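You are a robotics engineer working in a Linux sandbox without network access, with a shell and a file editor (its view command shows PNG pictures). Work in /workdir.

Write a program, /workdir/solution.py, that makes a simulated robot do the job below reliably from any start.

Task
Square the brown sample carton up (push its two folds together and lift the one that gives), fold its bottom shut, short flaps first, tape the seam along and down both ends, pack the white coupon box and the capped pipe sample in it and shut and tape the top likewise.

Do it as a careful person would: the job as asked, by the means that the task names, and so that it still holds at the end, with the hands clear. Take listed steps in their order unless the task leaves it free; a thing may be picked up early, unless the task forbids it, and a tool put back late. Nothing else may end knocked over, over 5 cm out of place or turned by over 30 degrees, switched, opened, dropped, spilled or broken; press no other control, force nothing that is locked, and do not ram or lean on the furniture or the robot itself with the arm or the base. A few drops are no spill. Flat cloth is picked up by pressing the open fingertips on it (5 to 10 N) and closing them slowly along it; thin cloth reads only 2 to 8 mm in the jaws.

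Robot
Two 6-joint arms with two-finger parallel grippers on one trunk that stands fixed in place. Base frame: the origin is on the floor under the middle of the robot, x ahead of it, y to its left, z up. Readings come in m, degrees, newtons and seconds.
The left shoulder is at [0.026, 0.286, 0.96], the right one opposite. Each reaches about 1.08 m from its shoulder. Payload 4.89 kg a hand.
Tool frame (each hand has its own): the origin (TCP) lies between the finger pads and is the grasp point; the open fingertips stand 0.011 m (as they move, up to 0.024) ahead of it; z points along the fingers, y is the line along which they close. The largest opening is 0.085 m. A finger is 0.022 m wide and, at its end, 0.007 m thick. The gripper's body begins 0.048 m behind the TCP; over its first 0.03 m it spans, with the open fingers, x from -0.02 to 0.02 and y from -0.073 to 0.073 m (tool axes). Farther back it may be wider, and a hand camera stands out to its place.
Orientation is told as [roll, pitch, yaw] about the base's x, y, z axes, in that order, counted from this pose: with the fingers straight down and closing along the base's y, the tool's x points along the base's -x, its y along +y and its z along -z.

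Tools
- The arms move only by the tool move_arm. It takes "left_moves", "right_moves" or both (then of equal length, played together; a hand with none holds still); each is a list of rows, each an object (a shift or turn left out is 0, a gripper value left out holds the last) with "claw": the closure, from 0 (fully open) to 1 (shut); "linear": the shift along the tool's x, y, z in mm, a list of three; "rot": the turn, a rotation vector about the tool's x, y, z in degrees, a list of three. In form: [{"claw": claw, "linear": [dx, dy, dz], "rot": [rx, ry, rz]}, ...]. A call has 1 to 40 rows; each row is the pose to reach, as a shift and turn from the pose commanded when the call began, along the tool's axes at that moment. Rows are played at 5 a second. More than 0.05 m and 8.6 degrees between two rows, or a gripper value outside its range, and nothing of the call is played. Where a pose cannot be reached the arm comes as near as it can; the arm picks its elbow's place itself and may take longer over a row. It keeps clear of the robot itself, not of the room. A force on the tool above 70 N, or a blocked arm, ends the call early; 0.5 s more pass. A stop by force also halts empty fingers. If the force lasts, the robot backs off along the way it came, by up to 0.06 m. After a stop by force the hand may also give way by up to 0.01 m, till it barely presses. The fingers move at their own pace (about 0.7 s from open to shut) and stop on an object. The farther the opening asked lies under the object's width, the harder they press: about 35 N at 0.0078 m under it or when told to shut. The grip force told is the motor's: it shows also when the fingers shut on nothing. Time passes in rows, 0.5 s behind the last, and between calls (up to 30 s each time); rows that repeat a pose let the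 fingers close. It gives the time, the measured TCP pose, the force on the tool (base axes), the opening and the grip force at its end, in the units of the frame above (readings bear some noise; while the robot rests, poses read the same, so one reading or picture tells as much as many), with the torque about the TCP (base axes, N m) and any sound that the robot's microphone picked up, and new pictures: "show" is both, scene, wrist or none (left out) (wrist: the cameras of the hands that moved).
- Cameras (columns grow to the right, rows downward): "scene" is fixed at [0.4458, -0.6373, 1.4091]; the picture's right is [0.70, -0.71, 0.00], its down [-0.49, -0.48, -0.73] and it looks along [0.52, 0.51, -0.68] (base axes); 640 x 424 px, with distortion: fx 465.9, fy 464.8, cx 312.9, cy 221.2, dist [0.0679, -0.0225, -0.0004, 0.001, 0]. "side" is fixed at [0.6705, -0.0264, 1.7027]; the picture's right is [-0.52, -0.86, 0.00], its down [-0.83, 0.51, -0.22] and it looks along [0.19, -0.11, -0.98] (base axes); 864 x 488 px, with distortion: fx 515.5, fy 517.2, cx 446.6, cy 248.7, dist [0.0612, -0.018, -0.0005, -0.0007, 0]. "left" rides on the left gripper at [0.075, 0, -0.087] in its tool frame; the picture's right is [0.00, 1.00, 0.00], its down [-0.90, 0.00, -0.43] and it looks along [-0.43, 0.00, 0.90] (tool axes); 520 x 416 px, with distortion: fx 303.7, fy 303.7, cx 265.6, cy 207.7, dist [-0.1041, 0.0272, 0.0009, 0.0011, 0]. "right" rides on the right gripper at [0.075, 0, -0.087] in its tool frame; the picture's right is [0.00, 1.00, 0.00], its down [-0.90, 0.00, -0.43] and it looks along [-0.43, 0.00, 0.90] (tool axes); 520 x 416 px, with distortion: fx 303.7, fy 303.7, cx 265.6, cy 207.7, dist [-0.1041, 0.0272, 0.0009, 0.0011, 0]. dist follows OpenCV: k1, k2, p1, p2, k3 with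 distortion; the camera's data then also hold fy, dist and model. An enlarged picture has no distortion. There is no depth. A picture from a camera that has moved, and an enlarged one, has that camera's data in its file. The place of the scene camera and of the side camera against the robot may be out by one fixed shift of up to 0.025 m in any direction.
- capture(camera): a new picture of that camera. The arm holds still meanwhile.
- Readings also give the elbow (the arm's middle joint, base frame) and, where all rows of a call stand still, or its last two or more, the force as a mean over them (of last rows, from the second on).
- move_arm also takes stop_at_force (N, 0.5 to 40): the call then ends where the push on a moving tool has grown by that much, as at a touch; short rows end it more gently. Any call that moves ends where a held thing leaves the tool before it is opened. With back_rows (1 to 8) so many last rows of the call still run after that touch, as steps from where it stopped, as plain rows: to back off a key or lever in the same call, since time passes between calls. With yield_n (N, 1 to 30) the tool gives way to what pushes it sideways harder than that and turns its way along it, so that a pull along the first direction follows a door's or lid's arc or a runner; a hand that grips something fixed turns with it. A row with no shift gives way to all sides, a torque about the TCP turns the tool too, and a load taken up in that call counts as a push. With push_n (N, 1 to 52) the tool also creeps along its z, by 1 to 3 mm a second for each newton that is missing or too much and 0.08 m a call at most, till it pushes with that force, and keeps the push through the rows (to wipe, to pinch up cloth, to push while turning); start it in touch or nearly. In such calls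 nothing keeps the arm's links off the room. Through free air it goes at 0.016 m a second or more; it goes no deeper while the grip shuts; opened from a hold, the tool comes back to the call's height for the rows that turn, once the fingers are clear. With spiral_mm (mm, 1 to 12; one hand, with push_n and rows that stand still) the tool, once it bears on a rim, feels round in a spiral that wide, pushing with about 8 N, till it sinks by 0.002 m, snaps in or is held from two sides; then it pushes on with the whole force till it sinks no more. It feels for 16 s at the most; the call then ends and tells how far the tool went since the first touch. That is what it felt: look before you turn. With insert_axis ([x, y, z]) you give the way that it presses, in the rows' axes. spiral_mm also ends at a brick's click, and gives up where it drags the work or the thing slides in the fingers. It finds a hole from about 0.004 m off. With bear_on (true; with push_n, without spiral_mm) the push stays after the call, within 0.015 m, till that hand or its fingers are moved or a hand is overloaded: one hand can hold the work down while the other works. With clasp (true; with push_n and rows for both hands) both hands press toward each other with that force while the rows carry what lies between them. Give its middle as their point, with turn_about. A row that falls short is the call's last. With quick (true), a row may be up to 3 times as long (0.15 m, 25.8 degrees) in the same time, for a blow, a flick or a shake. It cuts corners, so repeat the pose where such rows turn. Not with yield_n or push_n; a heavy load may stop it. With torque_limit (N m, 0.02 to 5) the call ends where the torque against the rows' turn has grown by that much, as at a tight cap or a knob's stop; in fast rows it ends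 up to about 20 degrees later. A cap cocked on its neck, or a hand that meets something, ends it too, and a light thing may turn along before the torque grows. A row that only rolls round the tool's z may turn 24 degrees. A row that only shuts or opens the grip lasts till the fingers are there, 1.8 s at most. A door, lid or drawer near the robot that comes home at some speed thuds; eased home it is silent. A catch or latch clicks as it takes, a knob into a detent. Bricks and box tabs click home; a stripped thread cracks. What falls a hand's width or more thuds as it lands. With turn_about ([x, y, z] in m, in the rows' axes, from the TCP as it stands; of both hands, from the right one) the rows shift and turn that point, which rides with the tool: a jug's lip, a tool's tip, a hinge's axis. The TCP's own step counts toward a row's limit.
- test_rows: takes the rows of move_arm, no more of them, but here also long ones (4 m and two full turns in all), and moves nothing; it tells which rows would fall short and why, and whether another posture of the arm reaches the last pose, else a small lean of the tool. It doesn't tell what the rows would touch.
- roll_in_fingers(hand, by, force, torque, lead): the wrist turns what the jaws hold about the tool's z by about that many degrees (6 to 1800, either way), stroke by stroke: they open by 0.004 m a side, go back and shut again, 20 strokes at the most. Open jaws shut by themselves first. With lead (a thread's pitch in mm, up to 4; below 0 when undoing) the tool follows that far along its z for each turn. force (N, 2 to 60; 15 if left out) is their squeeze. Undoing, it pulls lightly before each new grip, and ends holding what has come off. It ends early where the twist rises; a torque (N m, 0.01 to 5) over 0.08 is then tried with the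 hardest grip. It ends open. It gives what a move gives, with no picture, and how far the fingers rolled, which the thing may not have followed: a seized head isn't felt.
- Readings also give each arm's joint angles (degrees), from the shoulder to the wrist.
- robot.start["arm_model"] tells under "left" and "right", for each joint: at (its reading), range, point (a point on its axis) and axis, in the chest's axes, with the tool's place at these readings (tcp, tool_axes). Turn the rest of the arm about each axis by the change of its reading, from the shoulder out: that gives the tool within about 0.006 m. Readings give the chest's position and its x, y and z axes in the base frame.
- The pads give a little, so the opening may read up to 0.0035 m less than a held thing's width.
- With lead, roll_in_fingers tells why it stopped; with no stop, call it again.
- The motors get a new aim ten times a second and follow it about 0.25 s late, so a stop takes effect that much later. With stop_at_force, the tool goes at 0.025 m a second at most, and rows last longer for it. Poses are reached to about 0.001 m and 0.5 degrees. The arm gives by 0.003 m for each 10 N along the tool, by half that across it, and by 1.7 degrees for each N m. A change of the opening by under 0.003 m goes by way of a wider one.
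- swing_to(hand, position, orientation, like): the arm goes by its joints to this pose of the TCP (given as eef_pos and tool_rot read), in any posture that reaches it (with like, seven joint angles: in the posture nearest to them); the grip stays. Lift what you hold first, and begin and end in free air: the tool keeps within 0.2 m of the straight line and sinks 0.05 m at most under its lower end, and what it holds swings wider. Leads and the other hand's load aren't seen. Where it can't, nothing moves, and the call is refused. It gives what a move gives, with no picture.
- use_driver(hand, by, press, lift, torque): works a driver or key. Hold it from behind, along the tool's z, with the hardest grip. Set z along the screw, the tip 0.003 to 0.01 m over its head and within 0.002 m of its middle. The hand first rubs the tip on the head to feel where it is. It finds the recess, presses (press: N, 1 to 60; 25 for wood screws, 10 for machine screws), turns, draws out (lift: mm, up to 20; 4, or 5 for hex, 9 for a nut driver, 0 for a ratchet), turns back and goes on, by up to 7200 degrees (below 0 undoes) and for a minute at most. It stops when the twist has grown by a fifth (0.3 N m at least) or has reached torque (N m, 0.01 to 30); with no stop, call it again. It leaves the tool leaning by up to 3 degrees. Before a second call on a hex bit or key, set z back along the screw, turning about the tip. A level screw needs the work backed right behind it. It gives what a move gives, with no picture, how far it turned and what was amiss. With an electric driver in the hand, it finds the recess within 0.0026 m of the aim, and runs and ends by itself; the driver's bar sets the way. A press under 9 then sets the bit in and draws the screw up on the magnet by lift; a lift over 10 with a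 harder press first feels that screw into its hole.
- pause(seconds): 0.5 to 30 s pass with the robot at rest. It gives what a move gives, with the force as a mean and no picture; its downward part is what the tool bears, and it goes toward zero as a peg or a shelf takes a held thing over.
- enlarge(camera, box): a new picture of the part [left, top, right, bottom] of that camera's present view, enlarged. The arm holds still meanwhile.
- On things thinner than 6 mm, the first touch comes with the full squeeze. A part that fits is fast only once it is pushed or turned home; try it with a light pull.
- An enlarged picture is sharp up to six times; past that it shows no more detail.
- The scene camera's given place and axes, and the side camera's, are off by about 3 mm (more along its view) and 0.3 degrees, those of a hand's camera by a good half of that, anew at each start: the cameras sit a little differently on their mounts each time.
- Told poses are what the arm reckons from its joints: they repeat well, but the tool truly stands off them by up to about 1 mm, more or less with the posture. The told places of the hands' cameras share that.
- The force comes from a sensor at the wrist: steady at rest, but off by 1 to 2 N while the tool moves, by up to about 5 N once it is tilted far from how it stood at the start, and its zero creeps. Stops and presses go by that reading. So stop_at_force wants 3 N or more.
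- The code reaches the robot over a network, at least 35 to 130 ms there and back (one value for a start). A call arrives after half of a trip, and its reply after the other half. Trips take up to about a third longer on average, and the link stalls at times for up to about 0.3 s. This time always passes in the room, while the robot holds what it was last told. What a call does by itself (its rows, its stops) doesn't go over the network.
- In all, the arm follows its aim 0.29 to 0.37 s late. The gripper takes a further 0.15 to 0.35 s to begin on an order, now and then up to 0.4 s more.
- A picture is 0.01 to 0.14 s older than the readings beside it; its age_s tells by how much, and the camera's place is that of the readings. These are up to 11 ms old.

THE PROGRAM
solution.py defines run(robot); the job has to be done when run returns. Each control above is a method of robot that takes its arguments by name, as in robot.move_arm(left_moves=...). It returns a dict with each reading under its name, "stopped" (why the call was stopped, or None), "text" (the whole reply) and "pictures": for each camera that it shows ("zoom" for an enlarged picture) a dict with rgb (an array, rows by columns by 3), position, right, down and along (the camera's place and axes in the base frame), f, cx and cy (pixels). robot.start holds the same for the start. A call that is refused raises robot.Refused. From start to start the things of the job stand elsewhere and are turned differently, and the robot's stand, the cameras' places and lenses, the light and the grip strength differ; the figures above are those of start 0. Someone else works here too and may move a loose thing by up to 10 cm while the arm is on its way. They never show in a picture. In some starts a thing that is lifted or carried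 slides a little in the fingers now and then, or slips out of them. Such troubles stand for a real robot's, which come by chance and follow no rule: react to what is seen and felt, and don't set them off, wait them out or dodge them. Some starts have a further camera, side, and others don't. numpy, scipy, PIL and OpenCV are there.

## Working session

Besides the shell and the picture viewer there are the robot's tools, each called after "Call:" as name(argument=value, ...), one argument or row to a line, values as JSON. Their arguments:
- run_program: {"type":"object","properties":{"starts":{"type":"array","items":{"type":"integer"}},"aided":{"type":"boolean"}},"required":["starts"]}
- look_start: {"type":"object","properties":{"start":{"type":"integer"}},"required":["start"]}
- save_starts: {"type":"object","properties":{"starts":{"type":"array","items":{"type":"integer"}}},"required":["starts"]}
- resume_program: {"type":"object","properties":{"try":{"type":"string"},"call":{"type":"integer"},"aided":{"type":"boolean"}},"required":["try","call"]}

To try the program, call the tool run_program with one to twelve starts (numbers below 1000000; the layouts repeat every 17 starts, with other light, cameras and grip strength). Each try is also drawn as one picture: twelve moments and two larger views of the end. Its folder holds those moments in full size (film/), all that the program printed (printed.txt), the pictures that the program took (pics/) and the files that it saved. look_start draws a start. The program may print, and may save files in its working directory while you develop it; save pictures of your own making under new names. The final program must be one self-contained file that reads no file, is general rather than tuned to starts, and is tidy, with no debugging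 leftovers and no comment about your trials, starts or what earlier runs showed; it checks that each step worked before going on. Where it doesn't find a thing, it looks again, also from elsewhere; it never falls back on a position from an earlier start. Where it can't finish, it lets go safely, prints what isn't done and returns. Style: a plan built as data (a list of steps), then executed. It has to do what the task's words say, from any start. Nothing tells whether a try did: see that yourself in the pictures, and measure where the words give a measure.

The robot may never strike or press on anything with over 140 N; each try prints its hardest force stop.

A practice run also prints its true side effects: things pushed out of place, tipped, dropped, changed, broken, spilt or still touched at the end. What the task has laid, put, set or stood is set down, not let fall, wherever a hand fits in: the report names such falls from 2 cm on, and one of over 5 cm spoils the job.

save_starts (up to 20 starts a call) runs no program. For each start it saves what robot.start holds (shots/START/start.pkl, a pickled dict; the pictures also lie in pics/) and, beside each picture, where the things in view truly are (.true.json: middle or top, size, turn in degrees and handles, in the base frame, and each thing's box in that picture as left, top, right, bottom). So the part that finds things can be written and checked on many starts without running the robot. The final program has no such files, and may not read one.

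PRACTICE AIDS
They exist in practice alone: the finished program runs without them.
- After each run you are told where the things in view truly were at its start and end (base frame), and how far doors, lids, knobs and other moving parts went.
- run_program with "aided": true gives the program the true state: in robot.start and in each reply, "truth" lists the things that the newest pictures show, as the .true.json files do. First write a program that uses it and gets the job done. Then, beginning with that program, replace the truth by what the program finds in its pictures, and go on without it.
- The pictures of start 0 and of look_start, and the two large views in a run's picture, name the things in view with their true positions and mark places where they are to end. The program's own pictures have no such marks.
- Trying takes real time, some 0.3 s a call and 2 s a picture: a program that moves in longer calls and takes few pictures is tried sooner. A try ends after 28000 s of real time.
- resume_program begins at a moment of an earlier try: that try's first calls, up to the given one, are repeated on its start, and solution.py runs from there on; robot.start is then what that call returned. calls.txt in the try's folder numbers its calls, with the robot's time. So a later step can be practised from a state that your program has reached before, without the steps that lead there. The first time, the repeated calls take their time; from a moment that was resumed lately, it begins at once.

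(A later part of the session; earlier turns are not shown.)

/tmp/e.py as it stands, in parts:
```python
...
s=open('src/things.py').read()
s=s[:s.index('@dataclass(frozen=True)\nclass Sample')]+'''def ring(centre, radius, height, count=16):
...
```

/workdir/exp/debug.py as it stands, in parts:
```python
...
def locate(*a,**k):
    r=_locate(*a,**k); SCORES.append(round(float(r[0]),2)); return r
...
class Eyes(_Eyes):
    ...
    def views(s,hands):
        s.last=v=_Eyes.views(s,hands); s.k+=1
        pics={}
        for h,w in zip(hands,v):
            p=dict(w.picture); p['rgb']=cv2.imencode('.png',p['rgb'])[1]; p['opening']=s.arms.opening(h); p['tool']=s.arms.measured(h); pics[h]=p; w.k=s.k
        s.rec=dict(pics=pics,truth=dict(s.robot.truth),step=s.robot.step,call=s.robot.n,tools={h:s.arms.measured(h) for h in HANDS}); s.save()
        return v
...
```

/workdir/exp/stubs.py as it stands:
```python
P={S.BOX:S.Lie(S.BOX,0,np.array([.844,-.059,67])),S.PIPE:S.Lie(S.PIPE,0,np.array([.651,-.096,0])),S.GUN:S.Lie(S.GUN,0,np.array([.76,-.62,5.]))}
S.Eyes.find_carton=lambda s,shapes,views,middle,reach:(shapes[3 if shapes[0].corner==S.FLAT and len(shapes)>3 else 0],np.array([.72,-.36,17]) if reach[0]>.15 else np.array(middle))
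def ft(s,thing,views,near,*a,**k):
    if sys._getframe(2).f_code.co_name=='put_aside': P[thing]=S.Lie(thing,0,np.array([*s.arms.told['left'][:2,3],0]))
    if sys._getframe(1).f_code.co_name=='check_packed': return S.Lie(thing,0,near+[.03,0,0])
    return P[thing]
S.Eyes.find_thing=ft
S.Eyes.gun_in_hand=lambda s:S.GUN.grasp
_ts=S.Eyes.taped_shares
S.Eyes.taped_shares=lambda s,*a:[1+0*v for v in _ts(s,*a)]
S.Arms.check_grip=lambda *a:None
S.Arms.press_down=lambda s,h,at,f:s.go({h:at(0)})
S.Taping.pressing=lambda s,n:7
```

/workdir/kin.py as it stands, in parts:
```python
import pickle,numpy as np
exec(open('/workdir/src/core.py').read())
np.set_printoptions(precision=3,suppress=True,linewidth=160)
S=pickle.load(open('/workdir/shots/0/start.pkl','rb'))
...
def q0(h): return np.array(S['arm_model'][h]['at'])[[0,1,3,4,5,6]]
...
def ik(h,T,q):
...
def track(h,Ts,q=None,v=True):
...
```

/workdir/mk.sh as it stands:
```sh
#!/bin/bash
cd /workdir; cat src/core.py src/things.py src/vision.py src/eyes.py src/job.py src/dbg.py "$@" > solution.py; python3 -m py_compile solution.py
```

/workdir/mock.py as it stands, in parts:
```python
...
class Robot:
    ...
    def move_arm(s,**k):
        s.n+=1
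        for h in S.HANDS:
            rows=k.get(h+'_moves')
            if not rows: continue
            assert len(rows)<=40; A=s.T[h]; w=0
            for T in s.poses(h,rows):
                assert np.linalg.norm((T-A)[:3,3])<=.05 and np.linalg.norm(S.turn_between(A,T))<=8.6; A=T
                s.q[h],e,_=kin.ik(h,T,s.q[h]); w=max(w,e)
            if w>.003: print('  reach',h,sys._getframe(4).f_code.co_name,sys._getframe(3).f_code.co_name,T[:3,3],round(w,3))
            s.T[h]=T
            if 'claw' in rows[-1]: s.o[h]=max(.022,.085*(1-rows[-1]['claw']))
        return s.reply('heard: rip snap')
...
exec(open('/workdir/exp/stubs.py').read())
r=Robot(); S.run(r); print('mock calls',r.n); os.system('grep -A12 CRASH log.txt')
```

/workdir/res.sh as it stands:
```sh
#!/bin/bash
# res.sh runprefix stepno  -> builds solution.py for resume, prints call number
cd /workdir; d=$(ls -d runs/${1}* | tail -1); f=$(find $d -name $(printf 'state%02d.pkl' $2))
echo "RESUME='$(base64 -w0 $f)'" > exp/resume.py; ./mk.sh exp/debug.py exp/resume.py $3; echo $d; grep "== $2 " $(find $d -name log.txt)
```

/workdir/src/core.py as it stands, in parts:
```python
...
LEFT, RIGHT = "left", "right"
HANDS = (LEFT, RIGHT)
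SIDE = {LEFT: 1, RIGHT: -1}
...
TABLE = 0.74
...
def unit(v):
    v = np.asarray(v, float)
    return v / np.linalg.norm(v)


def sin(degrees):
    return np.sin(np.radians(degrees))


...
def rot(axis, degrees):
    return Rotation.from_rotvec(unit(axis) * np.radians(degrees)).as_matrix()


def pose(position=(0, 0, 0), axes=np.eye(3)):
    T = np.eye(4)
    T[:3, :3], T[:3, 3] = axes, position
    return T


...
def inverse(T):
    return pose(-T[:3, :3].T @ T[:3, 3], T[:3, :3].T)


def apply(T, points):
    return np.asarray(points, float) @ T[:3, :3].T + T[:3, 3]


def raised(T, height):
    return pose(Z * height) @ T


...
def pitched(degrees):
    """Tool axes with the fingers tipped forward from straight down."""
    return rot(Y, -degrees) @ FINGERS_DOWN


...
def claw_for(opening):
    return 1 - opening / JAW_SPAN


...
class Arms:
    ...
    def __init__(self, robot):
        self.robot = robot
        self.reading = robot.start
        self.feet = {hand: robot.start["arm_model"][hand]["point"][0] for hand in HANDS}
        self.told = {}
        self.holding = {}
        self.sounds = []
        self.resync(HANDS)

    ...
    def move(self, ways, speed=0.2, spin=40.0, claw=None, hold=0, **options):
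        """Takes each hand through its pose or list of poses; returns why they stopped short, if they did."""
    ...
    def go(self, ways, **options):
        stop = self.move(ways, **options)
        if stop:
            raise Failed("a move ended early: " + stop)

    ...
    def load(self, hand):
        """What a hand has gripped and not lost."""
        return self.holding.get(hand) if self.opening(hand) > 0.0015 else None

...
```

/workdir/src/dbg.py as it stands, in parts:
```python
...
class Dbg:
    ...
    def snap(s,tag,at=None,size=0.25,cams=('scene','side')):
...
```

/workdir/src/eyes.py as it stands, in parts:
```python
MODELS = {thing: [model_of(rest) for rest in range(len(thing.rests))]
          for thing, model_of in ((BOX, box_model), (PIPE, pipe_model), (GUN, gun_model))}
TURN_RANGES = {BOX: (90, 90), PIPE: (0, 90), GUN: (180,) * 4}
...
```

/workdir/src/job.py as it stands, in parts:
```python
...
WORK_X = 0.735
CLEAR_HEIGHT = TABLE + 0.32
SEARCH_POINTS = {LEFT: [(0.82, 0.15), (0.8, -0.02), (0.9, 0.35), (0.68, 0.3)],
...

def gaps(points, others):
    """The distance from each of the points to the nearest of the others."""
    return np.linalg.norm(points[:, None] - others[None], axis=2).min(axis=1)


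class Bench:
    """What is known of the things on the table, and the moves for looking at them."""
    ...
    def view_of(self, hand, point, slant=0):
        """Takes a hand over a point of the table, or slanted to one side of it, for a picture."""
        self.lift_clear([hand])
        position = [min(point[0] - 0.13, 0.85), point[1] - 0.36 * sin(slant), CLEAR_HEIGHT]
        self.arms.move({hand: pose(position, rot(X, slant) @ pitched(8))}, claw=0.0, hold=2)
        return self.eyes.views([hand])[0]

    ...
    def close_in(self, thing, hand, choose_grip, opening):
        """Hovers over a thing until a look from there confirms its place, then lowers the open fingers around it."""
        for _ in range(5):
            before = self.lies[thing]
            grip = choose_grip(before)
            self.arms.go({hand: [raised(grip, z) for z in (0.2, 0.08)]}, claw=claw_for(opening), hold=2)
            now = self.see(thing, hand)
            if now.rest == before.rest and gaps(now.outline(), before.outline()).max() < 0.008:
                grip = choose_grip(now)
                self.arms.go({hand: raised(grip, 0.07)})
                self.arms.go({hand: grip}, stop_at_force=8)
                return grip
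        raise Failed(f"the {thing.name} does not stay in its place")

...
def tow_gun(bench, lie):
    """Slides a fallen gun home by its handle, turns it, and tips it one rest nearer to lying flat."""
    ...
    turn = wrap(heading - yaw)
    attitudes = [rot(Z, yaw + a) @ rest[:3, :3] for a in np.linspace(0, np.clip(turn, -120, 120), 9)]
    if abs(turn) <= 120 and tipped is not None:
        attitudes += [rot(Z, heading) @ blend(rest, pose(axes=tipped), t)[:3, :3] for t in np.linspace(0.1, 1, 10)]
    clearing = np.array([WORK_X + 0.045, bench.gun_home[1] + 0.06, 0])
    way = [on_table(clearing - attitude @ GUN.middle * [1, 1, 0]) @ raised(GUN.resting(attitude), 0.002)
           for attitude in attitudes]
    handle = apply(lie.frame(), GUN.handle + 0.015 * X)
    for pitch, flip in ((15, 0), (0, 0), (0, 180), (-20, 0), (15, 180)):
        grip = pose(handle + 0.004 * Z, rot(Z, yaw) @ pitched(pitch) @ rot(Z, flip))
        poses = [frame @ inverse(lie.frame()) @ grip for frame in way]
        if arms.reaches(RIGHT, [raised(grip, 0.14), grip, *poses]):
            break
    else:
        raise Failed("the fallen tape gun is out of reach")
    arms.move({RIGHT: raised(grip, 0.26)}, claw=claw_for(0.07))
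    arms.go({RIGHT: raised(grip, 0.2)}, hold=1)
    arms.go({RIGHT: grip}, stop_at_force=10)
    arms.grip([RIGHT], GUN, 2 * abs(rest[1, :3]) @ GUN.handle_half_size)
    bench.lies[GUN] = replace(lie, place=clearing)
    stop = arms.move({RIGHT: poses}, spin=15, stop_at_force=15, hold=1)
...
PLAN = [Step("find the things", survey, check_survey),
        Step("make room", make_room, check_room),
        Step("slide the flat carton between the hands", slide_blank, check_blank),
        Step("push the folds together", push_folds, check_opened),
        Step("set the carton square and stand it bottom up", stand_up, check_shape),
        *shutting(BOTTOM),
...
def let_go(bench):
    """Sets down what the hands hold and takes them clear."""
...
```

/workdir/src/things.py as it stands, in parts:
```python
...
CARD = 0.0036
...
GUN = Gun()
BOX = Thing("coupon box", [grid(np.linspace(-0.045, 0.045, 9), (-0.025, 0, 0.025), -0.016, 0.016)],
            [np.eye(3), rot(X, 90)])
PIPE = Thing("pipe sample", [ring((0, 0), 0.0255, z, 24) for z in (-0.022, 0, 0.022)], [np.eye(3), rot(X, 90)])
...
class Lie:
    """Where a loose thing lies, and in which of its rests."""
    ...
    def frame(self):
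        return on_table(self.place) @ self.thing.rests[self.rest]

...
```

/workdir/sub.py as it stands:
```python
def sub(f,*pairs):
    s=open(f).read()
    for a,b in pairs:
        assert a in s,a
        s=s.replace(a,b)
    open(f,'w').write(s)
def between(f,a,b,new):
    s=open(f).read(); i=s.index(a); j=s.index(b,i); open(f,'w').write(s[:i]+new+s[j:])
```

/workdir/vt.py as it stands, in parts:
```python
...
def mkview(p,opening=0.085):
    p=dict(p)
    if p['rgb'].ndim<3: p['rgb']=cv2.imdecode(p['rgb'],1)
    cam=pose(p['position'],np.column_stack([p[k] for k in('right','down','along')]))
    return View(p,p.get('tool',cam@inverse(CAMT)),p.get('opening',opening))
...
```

```bash
cd /workdir && cat kin.py && python3 - <<'E'
from sub import *
sub('mock.py',("s.q[h],e,_=kin.ik(h,T,s.q[h]); w=max(w,e)","q,e,_=kin.ik(h,T,s.q[h]); w=max(w,e)\n                if e<.003: s.q[h]=q"))
import kin,numpy as np
exec(open('src/core.py').read())
print(kin.S['arm_model']['left']['point'][0])
for pitch in (0,8,15,30):
  o=[]
  for z in (.77,.85,.97,1.06,1.16):
    q=kin.q0('left')
    for x in np.arange(.6,1.3,.005):
        q,e,_=kin.ik('left',pose([x,.286,z],pitched(pitch)),q)
        if e>.001: break
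    o.append((z,round(x-.026,3)))
  print(pitch,o)
E
```

```text
import pickle,numpy as np
exec(open('/workdir/src/core.py').read())
np.set_printoptions(precision=3,suppress=True,linewidth=160)
S=pickle.load(open('/workdir/shots/0/start.pkl','rb'))
def fk(h,q,full=False):
    m=S['arm_model'][h];T=pose([0,0,0.96]);J=[];P=[]
    for i in (0,1,3,4,5,6):
        P.append(apply(T,m['point'][i]));J.append(T[:3,:3]@m['axis'][i])
        T=T@pose(m["point"][i],rot(m["axis"][i],q[len(P)-1]-m["at"][i]))@pose(-np.array(m["point"][i]))
    u,_,v=np.linalg.svd(np.array(m['tool_axes']).T)
    T=T@pose(m['tcp'],u@v)
    if full: return T,np.array([np.r_[np.cross(a,T[:3,3]-p),a] for a,p in zip(J,P)]).T,np.array(P)
    return T
def q0(h): return np.array(S['arm_model'][h]['at'])[[0,1,3,4,5,6]]
LIM=np.array(S['arm_model']['left']['range'])[[0,1,3,4,5,6]]
def ik(h,T,q):
    q=q.copy()
    for it in range(30):
        F,J,P=fk(h,q,True)
        e=np.r_[T[:3,3]-F[:3,3],F[:3,:3]@np.radians(turn_between(F,T))]
        if np.linalg.norm(e)<2e-4: break
        d=J.T@np.linalg.solve(J@J.T+1e-5*np.eye(6),e)
        d*=min(1,0.3/np.abs(d).max())
        q=np.clip(q+np.degrees(d),LIM[:,0],LIM[:,1])
    return q,np.linalg.norm(e),P
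def track(h,Ts,q=None,v=True):
    q=q0(h) if q is None else q;A=fk(h,q)
    for T in Ts:
        n=int(max(np.linalg.norm(T[:3,3]-A[:3,3])/0.04,np.linalg.norm(turn_between(A,T))/8))+1;w=0;mj=0
        for i in range(n):
            qq,e,P=ik(h,blend(A,T,(i+1)/n),q);w=max(w,e);mj=max(mj,abs(qq-q).max());q=qq
        A=T
        if v: print(h,T[:3,3],'q',q.round(0),'err %.3f/%.3f step %d'%(e,w,mj),'w1',P[3],'w2',P[4])
    return q
[0.06, 0.42, 0.0]
0 [(0.77, np.float64(0.954)), (0.85, np.float64(0.944)), (0.97, np.float64(0.914)), (1.06, np.float64(0.879)), (1.16, np.float64(0.824))]
8 [(0.77, np.float64(0.984)), (0.85, np.float64(0.979)), (0.97, np.float64(0.949)), (1.06, np.float64(0.919)), (1.16, np.float64(0.864))]
15 [(0.77, np.float64(1.014)), (0.85, np.float64(1.009)), (0.97, np.float64(0.984)), (1.06, np.float64(0.954)), (1.16, np.float64(0.904))]
30 [(0.77, np.float64(1.059)), (0.85, np.float64(1.059)), (0.97, np.float64(1.044)), (1.06, np.float64(1.019)), (1.16, np.float64(0.979))]
```

```bash
cd /workdir && python3 - <<'E'
from sub import *
sub('src/job.py',("""            self.arms.go({hand: [raised(grip, z) for z in (0.2, 0.08)]}, claw=claw_for(opening), hold=2)
""","""            self.arms.go({hand: [pose([-0.05, 0, 0.2]) @ grip, raised(grip, 0.08)]}, claw=claw_for(opening), hold=2)
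"""))
E
./mk.sh exp/debug.py && time python3 mock.py | head -30; cat > /tmp/t1.py <<'E'
import sys; sys.path.insert(0,'/workdir')
exec(open('/workdir/vt.py').read()); exec(open('/workdir/src/eyes.py').read())
NAMES={'coupon box':'white coupon box','pipe sample':'capped pipe sample','tape gun':'red tape gun'}
T={t.name:t for t in (BOX,PIPE,GUN)}
for run in sys.argv[1:]:
  for f in sorted(glob.glob('/workdir/runs/%s/look*.pkl'%run)):
    L=pickle.load(open(f,'rb'))
    if L.get('kind') not in T or L['place'] is None: continue
    th=T[L['kind']]; v=[mkview(p) for p in L['pics'].values()]
    t=L['truth'].get(NAMES[th.name]); floor=TABLE+(2*CARD if t and t['foot_top_z'][0]>.743 else 0)
    t0=time.time()
    r=[locate(v,m,(*(L['place'][:2]+[.03,-.02]),0),(.11,.11,TURN_RANGES[th][k]),floor) for k,m in enumerate(MODELS[th])]
    e=t and np.round((apply(Lie(th,0,r[0][1]).frame(),GUN.middle if th is GUN else np.zeros(3))-t['centre'])[:2]*1000,1)
    print(f[-22:],L['step'][:14],th.name[:4],[round(float(s),2) for s,_ in r],e,floor>TABLE,'%.1f'%(time.time()-t0))
E
python3 /tmp/t1.py 034_start2 034_start5
```

```text
  reach right stand_up go [ 0.5803 -0.2576  0.7921] 0.016
  reach left withdraw lift_clear [0.709  0.0618 1.06  ] 2.676
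  reach left withdraw lift_clear [0.865 0.04  1.06 ] 0.395
  reach left withdraw go [0.635 0.15  1.16 ] 0.263
  reach left withdraw lift_clear [0.865 0.04  1.06 ] 0.352
  reach left withdraw go [0.635 0.15  1.16 ] 0.386
('DONE',)
mock calls 298
034_start2/look002.pkl find the thing tape [0.66, 0.24, 0.22, 0.28] [-1.5 -1.2] False 4.6
034_start2/look003.pkl find the thing coup [0.59, 0.44] [ 1. -2.] False 0.2
034_start2/look004.pkl find the thing pipe [0.71, 0.5] [ 2. -1.] False 0.1
034_start2/look005.pkl make room coup [0.59, 0.41] [-2. -2.] False 0.3
034_start2/look007.pkl make room coup [0.57, 0.4] [-2. -1.] False 0.3
034_start2/look008.pkl make room coup [0.61, 0.4] [ 0. -2.] False 0.3
034_start2/look017.pkl tape the botto tape [0.67, 0.28, 0.27, 0.31] [-0.3 -1.6] False 4.6
034_start2/look018.pkl tape the botto tape [0.47, 0.12, 0.21, 0.37] [ 0.9 -1.1] False 8.0
034_start2/look024.pkl put the tape g tape [0.66, 0.28, 0.27, 0.31] [-0.3 -1.6] False 5.2
034_start2/look029.pkl pack the coupo coup [0.59, 0.39] [ 2. -2.] False 0.2
034_start2/look030.pkl pack the coupo coup [0.61, 0.41] [ 1. -2.] False 0.3
034_start2/look031.pkl pack the coupo coup [0.51, 0.39] [-3. -3.] True 0.2
034_start2/look033.pkl pack the pipe  pipe [0.65, 0.51] [ 2. -2.] False 0.1
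034_start2/look034.pkl pack the pipe  pipe [0.62, 0.39] [ 2. -2.] False 0.2
034_start2/look035.pkl pack the pipe  pipe [0.58, 0.35] [-2. -3.] False 0.1
034_start2/look040.pkl tape the top tape [0.67, 0.28, 0.27, 0.31] [-0.6 -0.7] False 3.5
034_start2/look041.pkl tape the top tape [0.48, 0.07, 0.2, 0.35] [ 0.  -1.6] False 7.5
034_start2/look046.pkl tape the top tape [0.67, 0.29, 0.26, 0.31] [ 0.2 -0.2] False 4.8
034_start2/look047.pkl tape the top tape [0.47, 0.07, 0.2, 0.35] [ 1.  -1.6] False 9.0
034_start2/look053.pkl put the tape g tape [0.66, 0.28, 0.27, 0.3] [-0.5 -1.2] False 4.2
034_start5/look002.pkl find the thing tape [0.62, 0.3, 0.26, 0.29] [-1.   0.2] False 3.8
034_start5/look003.pkl find the thing coup [0.56, 0.51] [-4. -1.] False 0.2
034_start5/look004.pkl find the thing pipe [0.68, 0.5] [-4. -1.] False 0.1
034_start5/look005.pkl make room coup [0.58, 0.36] [-1.  1.] False 0.3
034_start5/look006.pkl make room coup [0.6, 0.41] [-3.  0.] False 0.3
034_start5/look014.pkl tape the botto tape [0.63, 0.3, 0.25, 0.29] [1.  1.2] False 4.3
034_start5/look015.pkl tape the botto tape [0.48, 0.16, 0.21, 0.39] [2.3 0.8] False 8.0
034_start5/look021.pkl put the tape g tape [0.63, 0.29, 0.25, 0.29] [ 0.9 -0. ] False 3.9
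034_start5/look026.pkl pack the coupo coup [0.56, 0.42] [-2. -3.] False 0.2
034_start5/look027.pkl pack the coupo coup [0.59, 0.34] [-3.  0.] False 0.3
034_start5/look028.pkl pack the coupo coup [0.46, 0.34] [-4. -0.] True 0.3
034_start5/look030.pkl pack the pipe  pipe [0.63, 0.54] [-2. -1.] False 0.2
034_start5/look031.pkl pack the pipe  pipe [0.6, 0.4] [-2.  0.] False 0.3
034_start5/look032.pkl pack the pipe  pipe [0.53, 0.34] [-1.  2.] True 0.2
034_start5/look037.pkl tape the top tape [0.63, 0.29, 0.25, 0.29] [0.6 0.4] False 4.8
034_start5/look038.pkl tape the top tape [0.48, 0.16, 0.19, 0.39] [2.2 0.6] False 10.3
034_start5/look044.pkl put the tape g tape [0.63, 0.29, 0.25, 0.29] [1.3 0.8] False 6.2
real	1m8.791s
user	1m8.205s
sys	0m0.388s
```

```bash
cd /workdir && grep -n "def withdraw" -A14 old/src_ctx4b/job.py; grep -n "def stand_up" -A32 old/src_ctx4b/job.py | tail -12; python3 - <<'E'
from kin import *
home=pose([.635,.15,1.16],rot(X,-28)@pitched(5))
for dy in (0,.1,-.1):
  for z in (.986,.913):
    T=pose([.865,.04+dy,z],rot(Z,-150)@pitched(-10)); H=pose([0,dy,0])@home
    track('left',[H,T,raised(T,1.06-z),H])
E
grep -h "out of reach" runs/034_*/log.txt | cut -c1-330 | head
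```

```text
49:    def withdraw(self, hands=HANDS):
50-        """Lifts the hands clear and brings them, open, to where they overlook the carton."""
51-        self.lift_clear(hands)
52-        self.arms.go({h: self.lookout(h) for h in hands}, claw=0.0, hold=2)
53-        self.arms.resync(hands)
54-
55-    def see_carton(self, *shapes):
56-        """Looks where the carton is and which of the shapes it has; returns that shape."""
57-        self.carton, self.carton_place = self.eyes.find_carton(shapes or [self.carton], self.carton_place)
58-        return self.carton
59-
60-    def check_carton(self, complaint):
61-        """Steps back and makes sure that the carton has the first of the shapes that the step can leave."""
62-        self.withdraw()
63-        if self.see_carton(*self.outcomes) is not self.outcomes[0]:
245-        arms.set_claw(HANDS, 0.55)
246-        self.check_carton("the carton does not stand")
247-
248-    def roll_over(self, carton, grips, place):
249-        """Tips the held carton away from the robot by a quarter turn, just clear of the table."""
250-        def hand_at(hand, angle, clearance):
251-            height = carton.turned(Y, angle).middle_height() + clearance
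252-            return on_table(place) @ pose(Z * height, rot(Y, angle)) @ grips[hand]
253-
254-        self.arms.go(for_both(lambda h: [hand_at(h, a, 0.008) for a in range(0, 91, 5)]), speed=0.1, spin=25, hold=2)
255-        self.arms.go(for_both(lambda h: hand_at(h, 90, 0.001)), speed=0.02, hold=2)
256-        self.carton_place = place
left [0.635 0.15  1.16 ] q [  2.   9.  83. 100.  62.   5.] err 0.000/0.000 step 7 w1 [0.52  0.394 1.361] w2 [0.515 0.267 1.361]
left [0.865 0.04  0.986] q [  19.   60.   25.   91.   97. -132.] err 0.000/0.000 step 7 w1 [0.775 0.171 1.213] w2 [0.734 0.051 1.213]
left [0.865 0.04  1.06 ] q [  19.   60.   19.   79.   97. -132.] err 0.395/0.395 step 10 w1 [0.81  0.159 1.152] w2 [0.769 0.039 1.152]
left [0.635 0.15  1.16 ] q [  2.   9.  83. 100.  62.   5.] err 0.000/0.136 step 17 w1 [0.52  0.394 1.361] w2 [0.515 0.267 1.361]
left [0.635 0.15  1.16 ] q [  2.   9.  83. 100.  62.   5.] err 0.000/0.000 step 7 w1 [0.52  0.394 1.361] w2 [0.515 0.267 1.361]
left [0.865 0.04  0.913] q [  19.   60.   35.  102.   97. -132.] err 0.000/0.000 step 7 w1 [0.775 0.171 1.14 ] w2 [0.734 0.051 1.14 ]
left [0.865 0.04  1.06 ] q [  19.   73.    2.   66.   97. -132.] err 0.009/0.009 step 16 w1 [0.766 0.174 1.287] w2 [0.726 0.054 1.287]
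left [0.635 0.15  1.16 ] q [  2.   9.  83. 100.  62.   5.] err 0.000/0.330 step 11 w1 [0.52  0.394 1.361] w2 [0.515 0.267 1.361]
left [0.635 0.25  1.16 ] q [-8.  7. 85. 93. 62. -6.] err 0.000/0.000 step 7 w1 [0.497 0.475 1.371] w2 [0.515 0.349 1.371]
left [0.865 0.14  0.986] q [  12.   50.   44.  101.   97. -138.] err 0.000/0.000 step 7 w1 [0.758 0.264 1.211] w2 [0.732 0.14  1.211]
left [0.865 0.14  1.06 ] q [  12.   50.   32.   90.   97. -138.] err 0.000/0.000 step 6 w1 [0.758 0.264 1.285] w2 [0.732 0.14  1.285]
left [0.635 0.25  1.16 ] q [-8.  7. 85. 93. 62. -6.] err 0.000/0.000 step 7 w1 [0.497 0.475 1.371] w2 [0.515 0.349 1.371]
left [0.635 0.25  1.16 ] q [-8.  7. 85. 93. 62. -6.] err 0.000/0.000 step 7 w1 [0.497 0.475 1.371] w2 [0.515 0.349 1.371]
left [0.865 0.14  0.913] q [  12.   52.   51.  110.   97. -138.] err 0.000/0.000 step 7 w1 [0.758 0.264 1.138] w2 [0.732 0.14  1.138]
left [0.865 0.14  1.06 ] q [  12.   50.   32.   90.   97. -138.] err 0.000/0.000 step 6 w1 [0.758 0.264 1.285] w2 [0.732 0.14  1.285]
left [0.635 0.25  1.16 ] q [-8.  7. 85. 93. 62. -6.] err 0.000/0.000 step 7 w1 [0.497 0.475 1.371] w2 [0.515 0.349 1.371]
left [0.635 0.05  1.16 ] q [ 12.  14.  78. 105.  64.  16.] err 0.000/0.000 step 6 w1 [0.545 0.308 1.352] w2 [0.518 0.184 1.352]
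left [ 0.865 -0.06   0.986] q [  25.   87.    2.   57.   98. -126.] err 0.638/0.825 step 14 w1 [0.797 0.073 1.022] w2 [ 0.744 -0.042  1.022]
left [ 0.865 -0.06   1.06 ] q [  25.   17.  139.  -66.   98. -126.] err 2.386/3.033 step 114 w1 [0.319 0.293 1.008] w2 [0.266 0.178 1.008]
left [0.635 0.05  1.16 ] q [-143.  -61.   16.  -66.  110.  175.] err 0.815/2.655 step 201 w1 [0.565 0.051 1.468] w2 [0.641 0.153 1.468]
left [0.635 0.05  1.16 ] q [ 12.  14.  78. 105.  64.  16.] err 0.000/0.000 step 6 w1 [0.545 0.308 1.352] w2 [0.518 0.184 1.352]
left [ 0.865 -0.06   0.913] q [  25.   86.    2.   72.   98. -126.] err 0.139/0.382 step 17 w1 [0.787 0.078 1.104] w2 [ 0.734 -0.038  1.104]
left [ 0.865 -0.06   1.06 ] q [  25.   19.  136.  -66.   98. -126.] err 2.379/2.379 step 134 w1 [0.334 0.286 1.002] w2 [0.281 0.171 1.002]
left [0.635 0.05  1.16 ] q [-143.  -53.    2.  -66.  111.  175.] err 0.788/2.610 step 162 w1 [0.578 0.044 1.468] w2 [0.654 0.146 1.468]
```

```bash
cd /workdir && python3 - <<'E'
from kin import *
CAMT=pose([0.075,0,-0.087],np.column_stack([Y,unit([-0.9026,0,-0.4305]),unit([-0.4305,0,0.9026])]))
res=[]
for x,y,z,yaw,p in itertools.product((.12,.14,.16,.18),(.06,.09,.12,.15),(.05,.07),(-170,-150,-130,-110,-90),(-30,-20,-10,0,10)):
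  for r in (0,-15,-30):
    T=pose([x,y,z],rot(Y,r)@rot(Z,yaw)@pitched(p)); C=T@CAMT
    pts=apply(inverse(C),[[.114,a,b] for a in(-.045,.045) for b in (0,-.05)])
    u=265+304*pts[:,0]/pts[:,2]; v=208+304*pts[:,1]/pts[:,2]
    if v.min()<30 or v.max()>350 or u.min()<30 or u.max()>490 or ((v>235)&(abs(u-265)>100)).any(): continue
    inc=unit(C[:3,3]-[.114,0,-.025])[0]
    if inc<.3: continue
    W=pose([.735,-.07,.916])@T; w=W[:3,3]-.23*W[:3,2]
    res.append((np.linalg.norm(w-[.06,.42,.96]),x,y,z,yaw,p,r,round(inc,2),C[:3,3].round(3),u.mean().round(),v.mean().round()))
res.sort(key=lambda r:r[0])
for r in res[:8]: print(r)
for r in [r for r in res if r[6]==0][:5]: print(r)
home=pose([.635,.15,1.16],rot(X,-28)@pitched(5))
for r in (res[0],[r for r in res if r[6]==0][0]):
  for dy in (-.05,0,.12):
    _,x,y,z,yaw,p,ry=r[:7]
    H=pose([0,dy,0])@home; track('left',[H,pose([.735+x,-.05+dy+y,.916+z],rot(Y,ry)@rot(Z,yaw)@pitched(p)),H][:2])
E
```

```text
(np.float64(0.9253487616022145), 0.14, 0.06, 0.07, -150, 10, -15, np.float64(0.36), array([0.196, 0.104, 0.16 ]), np.float64(300.0), np.float64(264.0))
(np.float64(0.9298502825526795), 0.16, 0.06, 0.07, -130, 10, -15, np.float64(0.35), array([0.196, 0.128, 0.155]), np.float64(243.0), np.float64(284.0))
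(np.float64(0.9372897964000386), 0.16, 0.06, 0.05, -150, 10, -15, np.float64(0.46), array([0.216, 0.104, 0.14 ]), np.float64(291.0), np.float64(303.0))
(np.float64(0.9418525917704149), 0.12, 0.06, 0.05, -130, 10, 0, np.float64(0.31), array([0.177, 0.128, 0.123]), np.float64(313.0), np.float64(248.0))
(np.float64(0.942476396452477), 0.16, 0.06, 0.07, -150, 10, -15, np.float64(0.43), array([0.216, 0.104, 0.16 ]), np.float64(286.0), np.float64(285.0))
(np.float64(0.947232234003372), 0.14, 0.09, 0.05, -130, 10, 0, np.float64(0.36), array([0.197, 0.158, 0.123]), np.float64(314.0), np.float64(285.0))
(np.float64(0.9523387718993337), 0.14, 0.09, 0.07, -130, 10, 0, np.float64(0.34), array([0.197, 0.158, 0.143]), np.float64(311.0), np.float64(265.0))
(np.float64(0.9562266494118579), 0.12, 0.09, 0.07, -170, 10, 0, np.float64(0.43), array([0.208, 0.105, 0.143]), np.float64(398.0), np.float64(199.0))
(np.float64(0.9418525917704149), 0.12, 0.06, 0.05, -130, 10, 0, np.float64(0.31), array([0.177, 0.128, 0.123]), np.float64(313.0), np.float64(248.0))
(np.float64(0.947232234003372), 0.14, 0.09, 0.05, -130, 10, 0, np.float64(0.36), array([0.197, 0.158, 0.123]), np.float64(314.0), np.float64(285.0))
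(np.float64(0.9523387718993337), 0.14, 0.09, 0.07, -130, 10, 0, np.float64(0.34), array([0.197, 0.158, 0.143]), np.float64(311.0), np.float64(265.0))
(np.float64(0.9562266494118579), 0.12, 0.09, 0.07, -170, 10, 0, np.float64(0.43), array([0.208, 0.105, 0.143]), np.float64(398.0), np.float64(199.0))
(np.float64(0.956379108931181), 0.14, 0.06, 0.07, -130, 0, 0, np.float64(0.32), array([0.188, 0.117, 0.157]), np.float64(288.0), np.float64(270.0))
left [0.635 0.1   1.16 ] q [  7.  12.  81. 102.  63.  11.] err 0.000/0.000 step 6 w1 [0.532 0.352 1.356] w2 [0.516 0.226 1.356]
left [ 0.875 -0.04   0.986] q [  21.   74.    2.   77.   88. -130.] err 0.041/0.245 step 10 w1 [0.777 0.143 1.222] w2 [0.733 0.024 1.222]
left [0.635 0.15  1.16 ] q [  2.   9.  83. 100.  62.   5.] err 0.000/0.000 step 7 w1 [0.52  0.394 1.361] w2 [0.515 0.267 1.361]
left [0.875 0.01  0.986] q [  17.   65.   15.   87.   87. -133.] err 0.000/0.000 step 7 w1 [0.792 0.182 1.213] w2 [0.754 0.061 1.213]
left [0.635 0.27  1.16 ] q [-10.   6.  85.  92.  62.  -9.] err 0.000/0.000 step 7 w1 [0.493 0.491 1.373] w2 [0.515 0.366 1.373]
left [0.875 0.13  0.986] q [  10.   51.   41.   99.   86. -141.] err 0.000/0.000 step 6 w1 [0.772 0.293 1.213] w2 [0.751 0.167 1.213]
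left [0.635 0.1   1.16 ] q [  7.  12.  81. 102.  63.  11.] err 0.000/0.000 step 6 w1 [0.532 0.352 1.356] w2 [0.516 0.226 1.356]
left [ 0.855 -0.04   0.966] q [  19.  112.    2.  -66.   80. -104.] err 3.110/3.110 step 126 w1 [0.771 0.174 0.641] w2 [0.73  0.054 0.641]
left [0.635 0.15  1.16 ] q [  2.   9.  83. 100.  62.   5.] err 0.000/0.000 step 7 w1 [0.52  0.394 1.361] w2 [0.515 0.267 1.361]
left [0.855 0.01  0.966] q [  16.   80.    2.   55.   81. -114.] err 0.140/0.297 step 10 w1 [0.809 0.195 1.195] w2 [0.774 0.073 1.195]
left [0.635 0.27  1.16 ] q [-10.   6.  85.  92.  62.  -9.] err 0.000/0.000 step 7 w1 [0.493 0.491 1.373] w2 [0.515 0.366 1.373]
left [0.855 0.13  0.966] q [   8.   58.   28.   81.   81. -122.] err 0.000/0.000 step 7 w1 [0.802 0.302 1.214] w2 [0.784 0.177 1.214]
```

```bash
cd /workdir && python3 - <<'E'
from kin import *
CAMT=pose([0.075,0,-0.087],np.column_stack([Y,unit([-0.9026,0,-0.4305]),unit([-0.4305,0,0.9026])]))
res=[]
qs=np.array([12,50,44,101,97,-138.])
for x,y,z,yaw,p in itertools.product((.14,.16,.18,.2),(.06,.09,.12,.15,.18),(.05,.07),(-170,-150,-130,-110,-90),(-40,-30,-20,-10,0)):
  for r in (0,-15,-30):
    T=pose([x,y,z],rot(Y,r)@rot(Z,yaw)@pitched(p)); C=T@CAMT
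    pts=apply(inverse(C),[[.114,a,b] for a in(-.045,.045) for b in (0,-.05)])
    u=265+304*pts[:,0]/pts[:,2]; v=208+304*pts[:,1]/pts[:,2]
    if v.min()<30 or v.max()>350 or u.min()<30 or u.max()>490 or ((v>235)&(abs(u-265)>100)).any(): continue
    inc=unit(C[:3,3]-[.114,0,-.025])[0]
    if inc<.25: continue
    q,e,_=ik('left',pose([.735,-.07,.916])@T,qs)
    if e<.001: res.append((-q[2].round(),x,y,z,yaw,p,r,round(inc,2),C[:3,3].round(3),u.mean().round(),v.mean().round(),q.round()))
res.sort(key=lambda r:r[0])
for r in res[:8]: print(*r)
for r in [r for r in res if r[6]==0][:5]: print(*r)
E
```

```text
(no output)
```

```bash
cd /workdir && python3 - <<'E'
from sub import *
between('src/job.py','''    views = bench.eyes.views(HANDS)
    for hand, lookout''','''    if min(bench.eyes.taped_shares''','''    views = bench.eyes.views(HANDS)
    hand = LEFT if bench.carton_place[1] > 0 else RIGHT
    side, overlook = SIDE[hand], bench.arms.told[hand]
    for lookout in (pose([-0.15, 0.03 * side, 0.09], pitched(15)),
                    pose([0.14, 0.09 * side, 0.07], rot(Z, -150 * side) @ pitched(-10))):
        bench.arms.move({hand: top @ lookout}, hold=2)
        views += bench.eyes.views([hand])
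        bench.arms.go({hand: overlook})
''')
E
./mk.sh exp/debug.py && python3 mock.py | head -30; cat > /tmp/t2.py <<'E'
# reach of tow_gun for many lies
import sys; sys.path.insert(0,'/workdir')
src=open('/workdir/mock.py').read().replace("r=Robot(); S.run(r); print('mock calls',r.n); os.system('grep -A12 CRASH log.txt')","")
exec(src)
import itertools
for home in ((.76,-.36,0),(.73,-.67,20)):
 for rest in range(4):
  for at in ((.93,-.16),(.69,-.58),(.8,-.75)):
    o=''
    for yaw in range(-180,180,30):
        r=Robot(); b=S.Bench(r); b.gun_home=np.array(home); b.arms.go({'right':S.pose([.6,at[1],1.06],S.pitched(8))})
        n=[0]; f=b.arms.reaches
        def reaches(*a): n[0]+=1; return f(*a)
        b.arms.reaches=reaches
        try: S.tow_gun(b,S.Lie(S.GUN,rest,np.array([*at,yaw]))); o+=str(n[0])
        except S.Failed as e: o+='x'
    print(home,rest,at,o)
E
python3 /tmp/t2.py 2>&1 | cut -c1-100 | head -60
```

```text
  reach right stand_up go [ 0.5803 -0.2576  0.7921] 0.016
  reach left withdraw lift_clear [0.709  0.0618 1.06  ] 2.676
('DONE',)
mock calls 294
Traceback (most recent call last):
  File "/tmp/t2.py", line 15, in <module>
    try: S.tow_gun(b,S.Lie(S.GUN,rest,np.array([*at,yaw]))); o+=str(n[0])
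         ~~~~~~~~~^^^^^^^^^^^^^^^^^^^^^^^^^^^^^^^^^^^^^^^^^
  File "/workdir/solution.py", line 1107, in tow_gun
    arms.move({RIGHT: raised(grip, 0.26)}, claw=claw_for(0.07))
    ~~~~~~~~~^^^^^^^^^^^^^^^^^^^^^^^^^^^^^^^^^^^^^^^^^^^^^^^^^^
  File "/workdir/solution.py", line 144, in move
    self.reading = self.robot.move_arm(**moves, **options)
                   ~~~~~~~~~~~~~~~~~~~^^^^^^^^^^^^^^^^^^^^
  File "<string>", line 26, in move_arm
ValueError: call stack is not deep enough
```

```bash
cd /workdir && grep -n "def lift_clear" -A8 old/src_ctx4b/job.py; grep -n "CLEAR_HEIGHT =" old/src_ctx4b/job.py; sed -i 's/sys._getframe(4).f_code.co_name,sys._getframe(3).f_code.co_name/[f.name for f in __import__("traceback").extract_stack()[-5:-2]]/' mock.py; timeout 550 python3 /tmp/t2.py 2>&1 | cut -c1-110 > /tmp/t2.out; grep -c reach /tmp/t2.out; grep -v reach /tmp/t2.out; grep reach /tmp/t2.out | head -12
```

```text
45:    def lift_clear(self, hands):
46-        told = self.arms.told
47-        self.arms.move({h: raised(told[h], np.clip(CLEAR_HEIGHT - told[h][2, 3], 0, 0.12)) for h in hands})
48-
49-    def withdraw(self, hands=HANDS):
50-        """Lifts the hands clear and brings them, open, to where they overlook the carton."""
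51-        self.lift_clear(hands)
52-        self.arms.go({h: self.lookout(h) for h in hands}, claw=0.0, hold=2)
53-        self.arms.resync(hands)
5:CLEAR_HEIGHT = TABLE + 0.3
128
(0.76, -0.36, 0) 0 (0.93, -0.16) 322411111142
(0.76, -0.36, 0) 0 (0.69, -0.58) 311111111113
(0.76, -0.36, 0) 0 (0.8, -0.75) 311111111113
(0.76, -0.36, 0) 1 (0.93, -0.16) 324xx1111112
(0.76, -0.36, 0) 1 (0.69, -0.58) 311111111113
(0.76, -0.36, 0) 1 (0.8, -0.75) 311111111113
(0.76, -0.36, 0) 2 (0.93, -0.16) 322211111122
(0.76, -0.36, 0) 2 (0.69, -0.58) 311111111113
(0.76, -0.36, 0) 2 (0.8, -0.75) 311111111113
(0.76, -0.36, 0) 3 (0.93, -0.16) 322111111xx4
(0.76, -0.36, 0) 3 (0.69, -0.58) 311111111111
(0.76, -0.36, 0) 3 (0.8, -0.75) 311111111113
(0.73, -0.67, 20) 0 (0.93, -0.16) 322411111142
(0.73, -0.67, 20) 0 (0.69, -0.58) 311111111113
(0.73, -0.67, 20) 0 (0.8, -0.75) 311111111113
(0.73, -0.67, 20) 1 (0.93, -0.16) 324xx1111113
(0.73, -0.67, 20) 1 (0.69, -0.58) 111111111113
(0.73, -0.67, 20) 1 (0.8, -0.75) 111111111113
(0.73, -0.67, 20) 2 (0.93, -0.16) 322211111123
(0.73, -0.67, 20) 2 (0.69, -0.58) 111111111113
(0.73, -0.67, 20) 2 (0.8, -0.75) 111111111113
(0.73, -0.67, 20) 3 (0.93, -0.16) 322111111xxx
(0.73, -0.67, 20) 3 (0.69, -0.58) 311111111113
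(0.73, -0.67, 20) 3 (0.8, -0.75) 311111111113
  reach right ['<module>', 'tow_gun'] [ 0.9121 -0.1601  1.0362] 2.474
  reach right ['<module>', 'tow_gun', 'go'] [ 0.9121 -0.1601  0.9762] 0.438
  reach right ['<module>', 'tow_gun'] [ 0.9145 -0.1691  1.0362] 2.119
  reach right ['<module>', 'tow_gun', 'go'] [ 0.9145 -0.1691  0.9762] 0.21
  reach right ['<module>', 'tow_gun'] [ 0.9211 -0.1756  1.0362] 3.153
  reach right ['<module>', 'tow_gun', 'go'] [ 0.9211 -0.1757  0.9762] 0.286
  reach right ['<module>', 'tow_gun'] [ 0.9301 -0.1781  1.0362] 0.292
  reach right ['<module>', 'tow_gun', 'go'] [ 0.9301 -0.1781  0.9762] 0.301
  reach right ['<module>', 'tow_gun'] [ 0.9391 -0.1756  1.0362] 0.627
  reach right ['<module>', 'tow_gun', 'go'] [ 0.9391 -0.1757  0.9762] 0.17
  reach right ['<module>', 'tow_gun'] [ 0.9457 -0.1691  1.0362] 0.008
  reach right ['<module>', 'tow_gun'] [ 0.9391 -0.1445  1.0362] 0.21
```

```bash
cd /workdir && python3 - <<'E'
from sub import *
sub('src/job.py',("CLEAR_HEIGHT = TABLE + 0.32","CLEAR_HEIGHT = TABLE + 0.3"),("point[1] - 0.36 * sin(slant), CLEAR_HEIGHT]","point[1] - 0.36 * sin(slant), CLEAR_HEIGHT + 0.02]"),
("""    for pitch, flip in ((15, 0), (0, 0), (0, 180), (-20, 0), (15, 180)):
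        grip = pose(handle + 0.004 * Z, rot(Z, yaw) @ pitched(pitch) @ rot(Z, flip))
        poses = [frame @ inverse(lie.frame()) @ grip for frame in way]
        if arms.reaches(RIGHT, [raised(grip, 0.14), grip, *poses]):
""","""    for lean, (pitch, flip) in itertools.product((0, 15), ((15, 0), (0, 0), (0, 180), (-20, 0), (15, 180))):
        grip = pose(handle + 0.004 * Z, rot(Y, -lean) @ rot(Z, yaw) @ pitched(pitch) @ rot(Z, flip))
        poses = [frame @ inverse(lie.frame()) @ grip for frame in way]
        if arms.reaches(RIGHT, [*way_down(grip, 0.12), grip, *poses]):
"""),
("""    arms.move({RIGHT: raised(grip, 0.26)}, claw=claw_for(0.07))
    arms.go({RIGHT: raised(grip, 0.2)}, hold=1)
""","""    arms.go({RIGHT: way_down(grip, 0.12)}, claw=claw_for(0.07), hold=1)
"""),
("[pose([-0.05, 0, 0.2]) @ grip, raised(grip, 0.08)]","way_down(grip, 0.08)"),
('''def gaps(points''','''def way_down(grip, height):
    """The poses that lead from high over the table to so far over a grip."""
    return [pose([-0.05, 0, height + 0.12]) @ grip, raised(grip, height)]


def gaps(points'''))
E
grep -n "^==" runs/034_start6/log.txt | tail -3; grep -n "^#17[1-5] " runs/034_start6/log.txt | cut -c1-250;  grep -n "^==" runs/034_start9/log.txt | tail -2; grep -n "^#27[1-3] " runs/034_start9/log.txt | cut -c1-250; ls runs/034_start6/state* runs/034_start9/state* | tail -30 | tr '\n' ' '; python3 - <<'E'
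exec(''.join(open('/workdir/src/%s.py'%n).read() for n in('core','things','vision','eyes','job')))
for k,s in enumerate(PLAN): print(k,s.name)
E
```

```text
83:== 7 fold the bottom's long flaps @82
92:== 8 tape the bottom @91
174:== 9 put the tape gun back after the bottom @172
172:#171  R[642,-241,1174] F[0.7,0.3,-4.3] o22.1 W=89.4 bb=90 fb=90 ft=2 lb=90 rb=90 C[731,38,866] y180 t90
175:#173  R[765,-608,875] F[0.7,-0.4,-0.3] o0.0 | heard: thud stopped in row 23 (right hand): the held thing left the tool; the commanded pose is now the measured one W=89.4 bb=90 fb=90 lb=90 rb=90 C[731,38,866] y180 t90
177:#174  L[635,150,1159] F[0.9,0.6,1.6] o68.3 R[765,-608,876] F[1.0,0.1,0.0] o68.1 W=89.4 bb=90 fb=90 lb=90 rb=90 C[731,38,866] y180 t90
178:#175  L[635,150,1159] F[1.1,0.9,1.4] o68.3 W=89.4 bb=90 fb=90 lb=90 rb=90 C[731,38,866] y180 t90
255:== 17 fold the top's long flaps @253
263:== 18 tape the top @261
274:#272  R[776,-479,1061] F[0.1,0.0,1.7] o0.0 | heard: thud stopped in row 9 (right hand): the held thing left the tool; the commanded pose is now the measured one W=89.6 bt=49 ft=49 lt=87 rt=87 C[738,22,792] y1 t90
276:#273  L[635,150,1160] F[0.0,-0.1,-1.5] o68.4 R[775,-480,1061] F[0.8,-0.2,3.1] o67.9 W=89.6 bt=49 ft=49 lt=87 rt=87 C[738,22,792] y1 t90
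runs/034_start6/state00.pkl runs/034_start6/state01.pkl runs/034_start6/state02.pkl runs/034_start6/state03.pkl runs/034_start6/state04.pkl runs/034_start6/state05.pkl runs/034_start6/state06.pkl runs/034_start6/state07.pkl runs/034_start6/state08.pkl runs/034_start6/state09.pkl runs/034_start9/state00.pkl runs/034_start9/state01.pkl runs/034_start9/state02.pkl runs/034_start9/state03.pkl runs/034_start9/state04.pkl runs/034_start9/state05.pkl runs/034_start9/state06.pkl runs/034_start9/state07.pkl runs/034_start9/state08.pkl runs/034_start9/state09.pkl runs/034_start9/state10.pkl runs/034_start9/state11.pkl runs/034_start9/state12.pkl runs/034_start9/state13.pkl runs/034_start9/state14.pkl runs/034_start9/state15.pkl runs/034_start9/state16.pkl runs/034_start9/state17.pkl runs/034_start9/state18.pkl 0 find the things
1 make room
2 slide the flat carton between the hands
3 push the folds together
4 set the carton square and stand it bottom up
5 fold the bottom's short flaps
6 turn the bottom seam toward the robot
7 fold the bottom's long flaps
8 tape the bottom
9 leave the tape gun in its place after the bottom
10 tip the carton on its end
11 tip the carton upright
12 turn the carton crosswise
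13 pack the coupon box
14 pack the pipe sample
15 fold the top's short flaps
16 turn the top seam toward the robot
17 fold the top's long flaps
18 tape the top
19 leave the tape gun in its place after the top
```

```bash
cd /workdir && cat > exp/p1.py <<'E'
LAST=9
def PRELUDE(bench,R):
    let_go(bench); return 9
_tow=tow_gun
def tow_gun(bench,lie):
    try: _tow(bench,lie)
    finally: bench.arms.robot.snap('tow',at=[.8,bench.gun_home[1]+.05,.78],size=.4,cams=('scene',))
E
./mk.sh exp/debug.py && python3 mock.py | head && ./res.sh 034_start6 9 exp/p1.py
```

```text
  reach right ['stand_up', 'go', 'move'] [ 0.5803 -0.2576  0.7921] 0.016
('DONE',)
mock calls 294
runs/034_start6
== 9 put the tape gun back after the bottom @172
```

Call:
resume_program(
  try="034_start6",
  call=173,
  aided=true,
)

```text
start 6: the program ran to its end; ended at 481 s after 38 calls; force stops 0; side effects: none; picture: runs/036_start6/film.png
truly, at the start (base frame, m): brown sample carton middle [0.806, -0.134, 0.742], turned -117.0 degrees; white coupon box middle [0.94, 0.062, 0.756], turned -16.0 degrees; brown sample carton inside top [0.767, -0.114, 0.818], turned -117.0 degrees; capped pipe sample middle [0.783, 0.182, 0.762], turned -20.0 degrees; brown sample carton right bottom flap middle [0.647, -0.261, 0.744], turned to -0.0 degrees (shut 90.0, open 0.0); brown sample carton back bottom flap middle [0.659, -0.228, 0.751], turned to 0.0 degrees (shut 90.0, open 0.0); brown sample carton right wall middle [0.723, -0.299, 0.744], turned to 2.0 degrees (shut 90.0, open 0.0); brown sample carton back wall middle [0.739, -0.268, 0.751], turned to 178.0 degrees (shut 90.0, open 0.0); brown sample carton right top flap middle [0.798, -0.337, 0.744], turned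 to -0.0 degrees (shut 90.0, open 0.0); brown sample carton back top flap middle [0.818, -0.308, 0.751], turned to 0.0 degrees (shut 90.0, open 0.0); brown sample carton front bottom flap middle [0.727, -0.094, 0.742], turned to 0.0 degrees (shut 90.0, open 0.0); brown sample carton left bottom flap middle [0.746, -0.064, 0.748], turned to 0.0 degrees (shut 90.0, open 0.0); brown sample carton left wall middle [0.822, -0.103, 0.748], turned to 2.0 degrees (shut 90.0, open 0.0); red tape gun middle [0.818, -0.575, 0.769], turned 17.0 degrees; brown sample carton front top flap middle [0.886, -0.174, 0.742], turned to 0.0 degrees (shut 90.0, open 0.0)
truly, at the end (base frame, m): brown sample carton middle [0.731, 0.038, 0.866], turned 180.0 degrees; white coupon box middle [0.655, 0.193, 0.756], turned 0.0 degrees; brown sample carton inside top [0.73, -0.039, 0.911], turned 180.0 degrees; capped pipe sample middle [0.783, 0.182, 0.762], turned -20.0 degrees; brown sample carton front bottom flap middle [0.73, -0.001, 0.917], turned to 90.3 degrees (shut 90.0, open 0.0); brown sample carton right bottom flap middle [0.656, -0.039, 0.913], turned to 90.0 degrees (shut 90.0, open 0.0); brown sample carton back bottom flap middle [0.729, -0.078, 0.917], turned to 90.1 degrees (shut 90.0, open 0.0); brown sample carton back wall middle [0.729, -0.116, 0.866], turned to 90.6 degrees (shut 90.0, open 0.0); brown sample carton right wall middle [0.618, -0.039, 0.866], turned to 89.4 degrees (shut 90.0, open 0.0); brown sample carton left bottom flap middle [0.803, -0.039, 0.913], turned to 90.0 degrees (shut 90.0, open 0.0); brown sample carton left wall middle [0.842, -0.04, 0.866], turned to 89.4 degrees (shut 90.0, open 0.0); brown sample carton front top flap middle [0.731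, 0.037, 0.778], turned to 1.6 degrees (shut 90.0, open 0.0); brown sample carton back top flap middle [0.729, -0.116, 0.778], turned to 0.4 degrees (shut 90.0, open 0.0); brown sample carton right top flap middle [0.618, -0.039, 0.782], turned to -0.0 degrees (shut 90.0, open 0.0)
truly, parts that move: brown sample carton right bottom flap turns from 90 (shut) to 0 (open) degrees: -0 at the start, -0.3 to 155.9 on the way, 90 at the end; brown sample carton back bottom flap turns from 90 (shut) to 0 (open) degrees: 0 at the start, 0 to 90.3 on the way, 90.1 at the end; brown sample carton right wall turns from 90 (shut) to 0 (open) degrees: 2 at the start, 2 to 135 on the way, 89.4 at the end; brown sample carton back wall turns from 90 (shut) to 0 (open) degrees: 178 at the start, 45 to 178 on the way, 90.6 at the end; brown sample carton right top flap turns from 90 (shut) to 0 (open) degrees: -0 at the start, -0 to -0 on the way, -0 at the end; brown sample carton back top flap turns from 90 (shut) to 0 (open) degrees: 0 at the start, 0 to 2.3 on the way, 0.4 at the end; brown sample carton front bottom flap turns from 90 (shut) to 0 (open) degrees: 0 at the start, -1 to 90.3 on the way, 90.3 at the end; brown sample carton left bottom flap turns from 90 (shut) to 0 (open) degrees: 0 at the start, -2.1 to 160.6 on the way, 90 at the end
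('DONE',)
```

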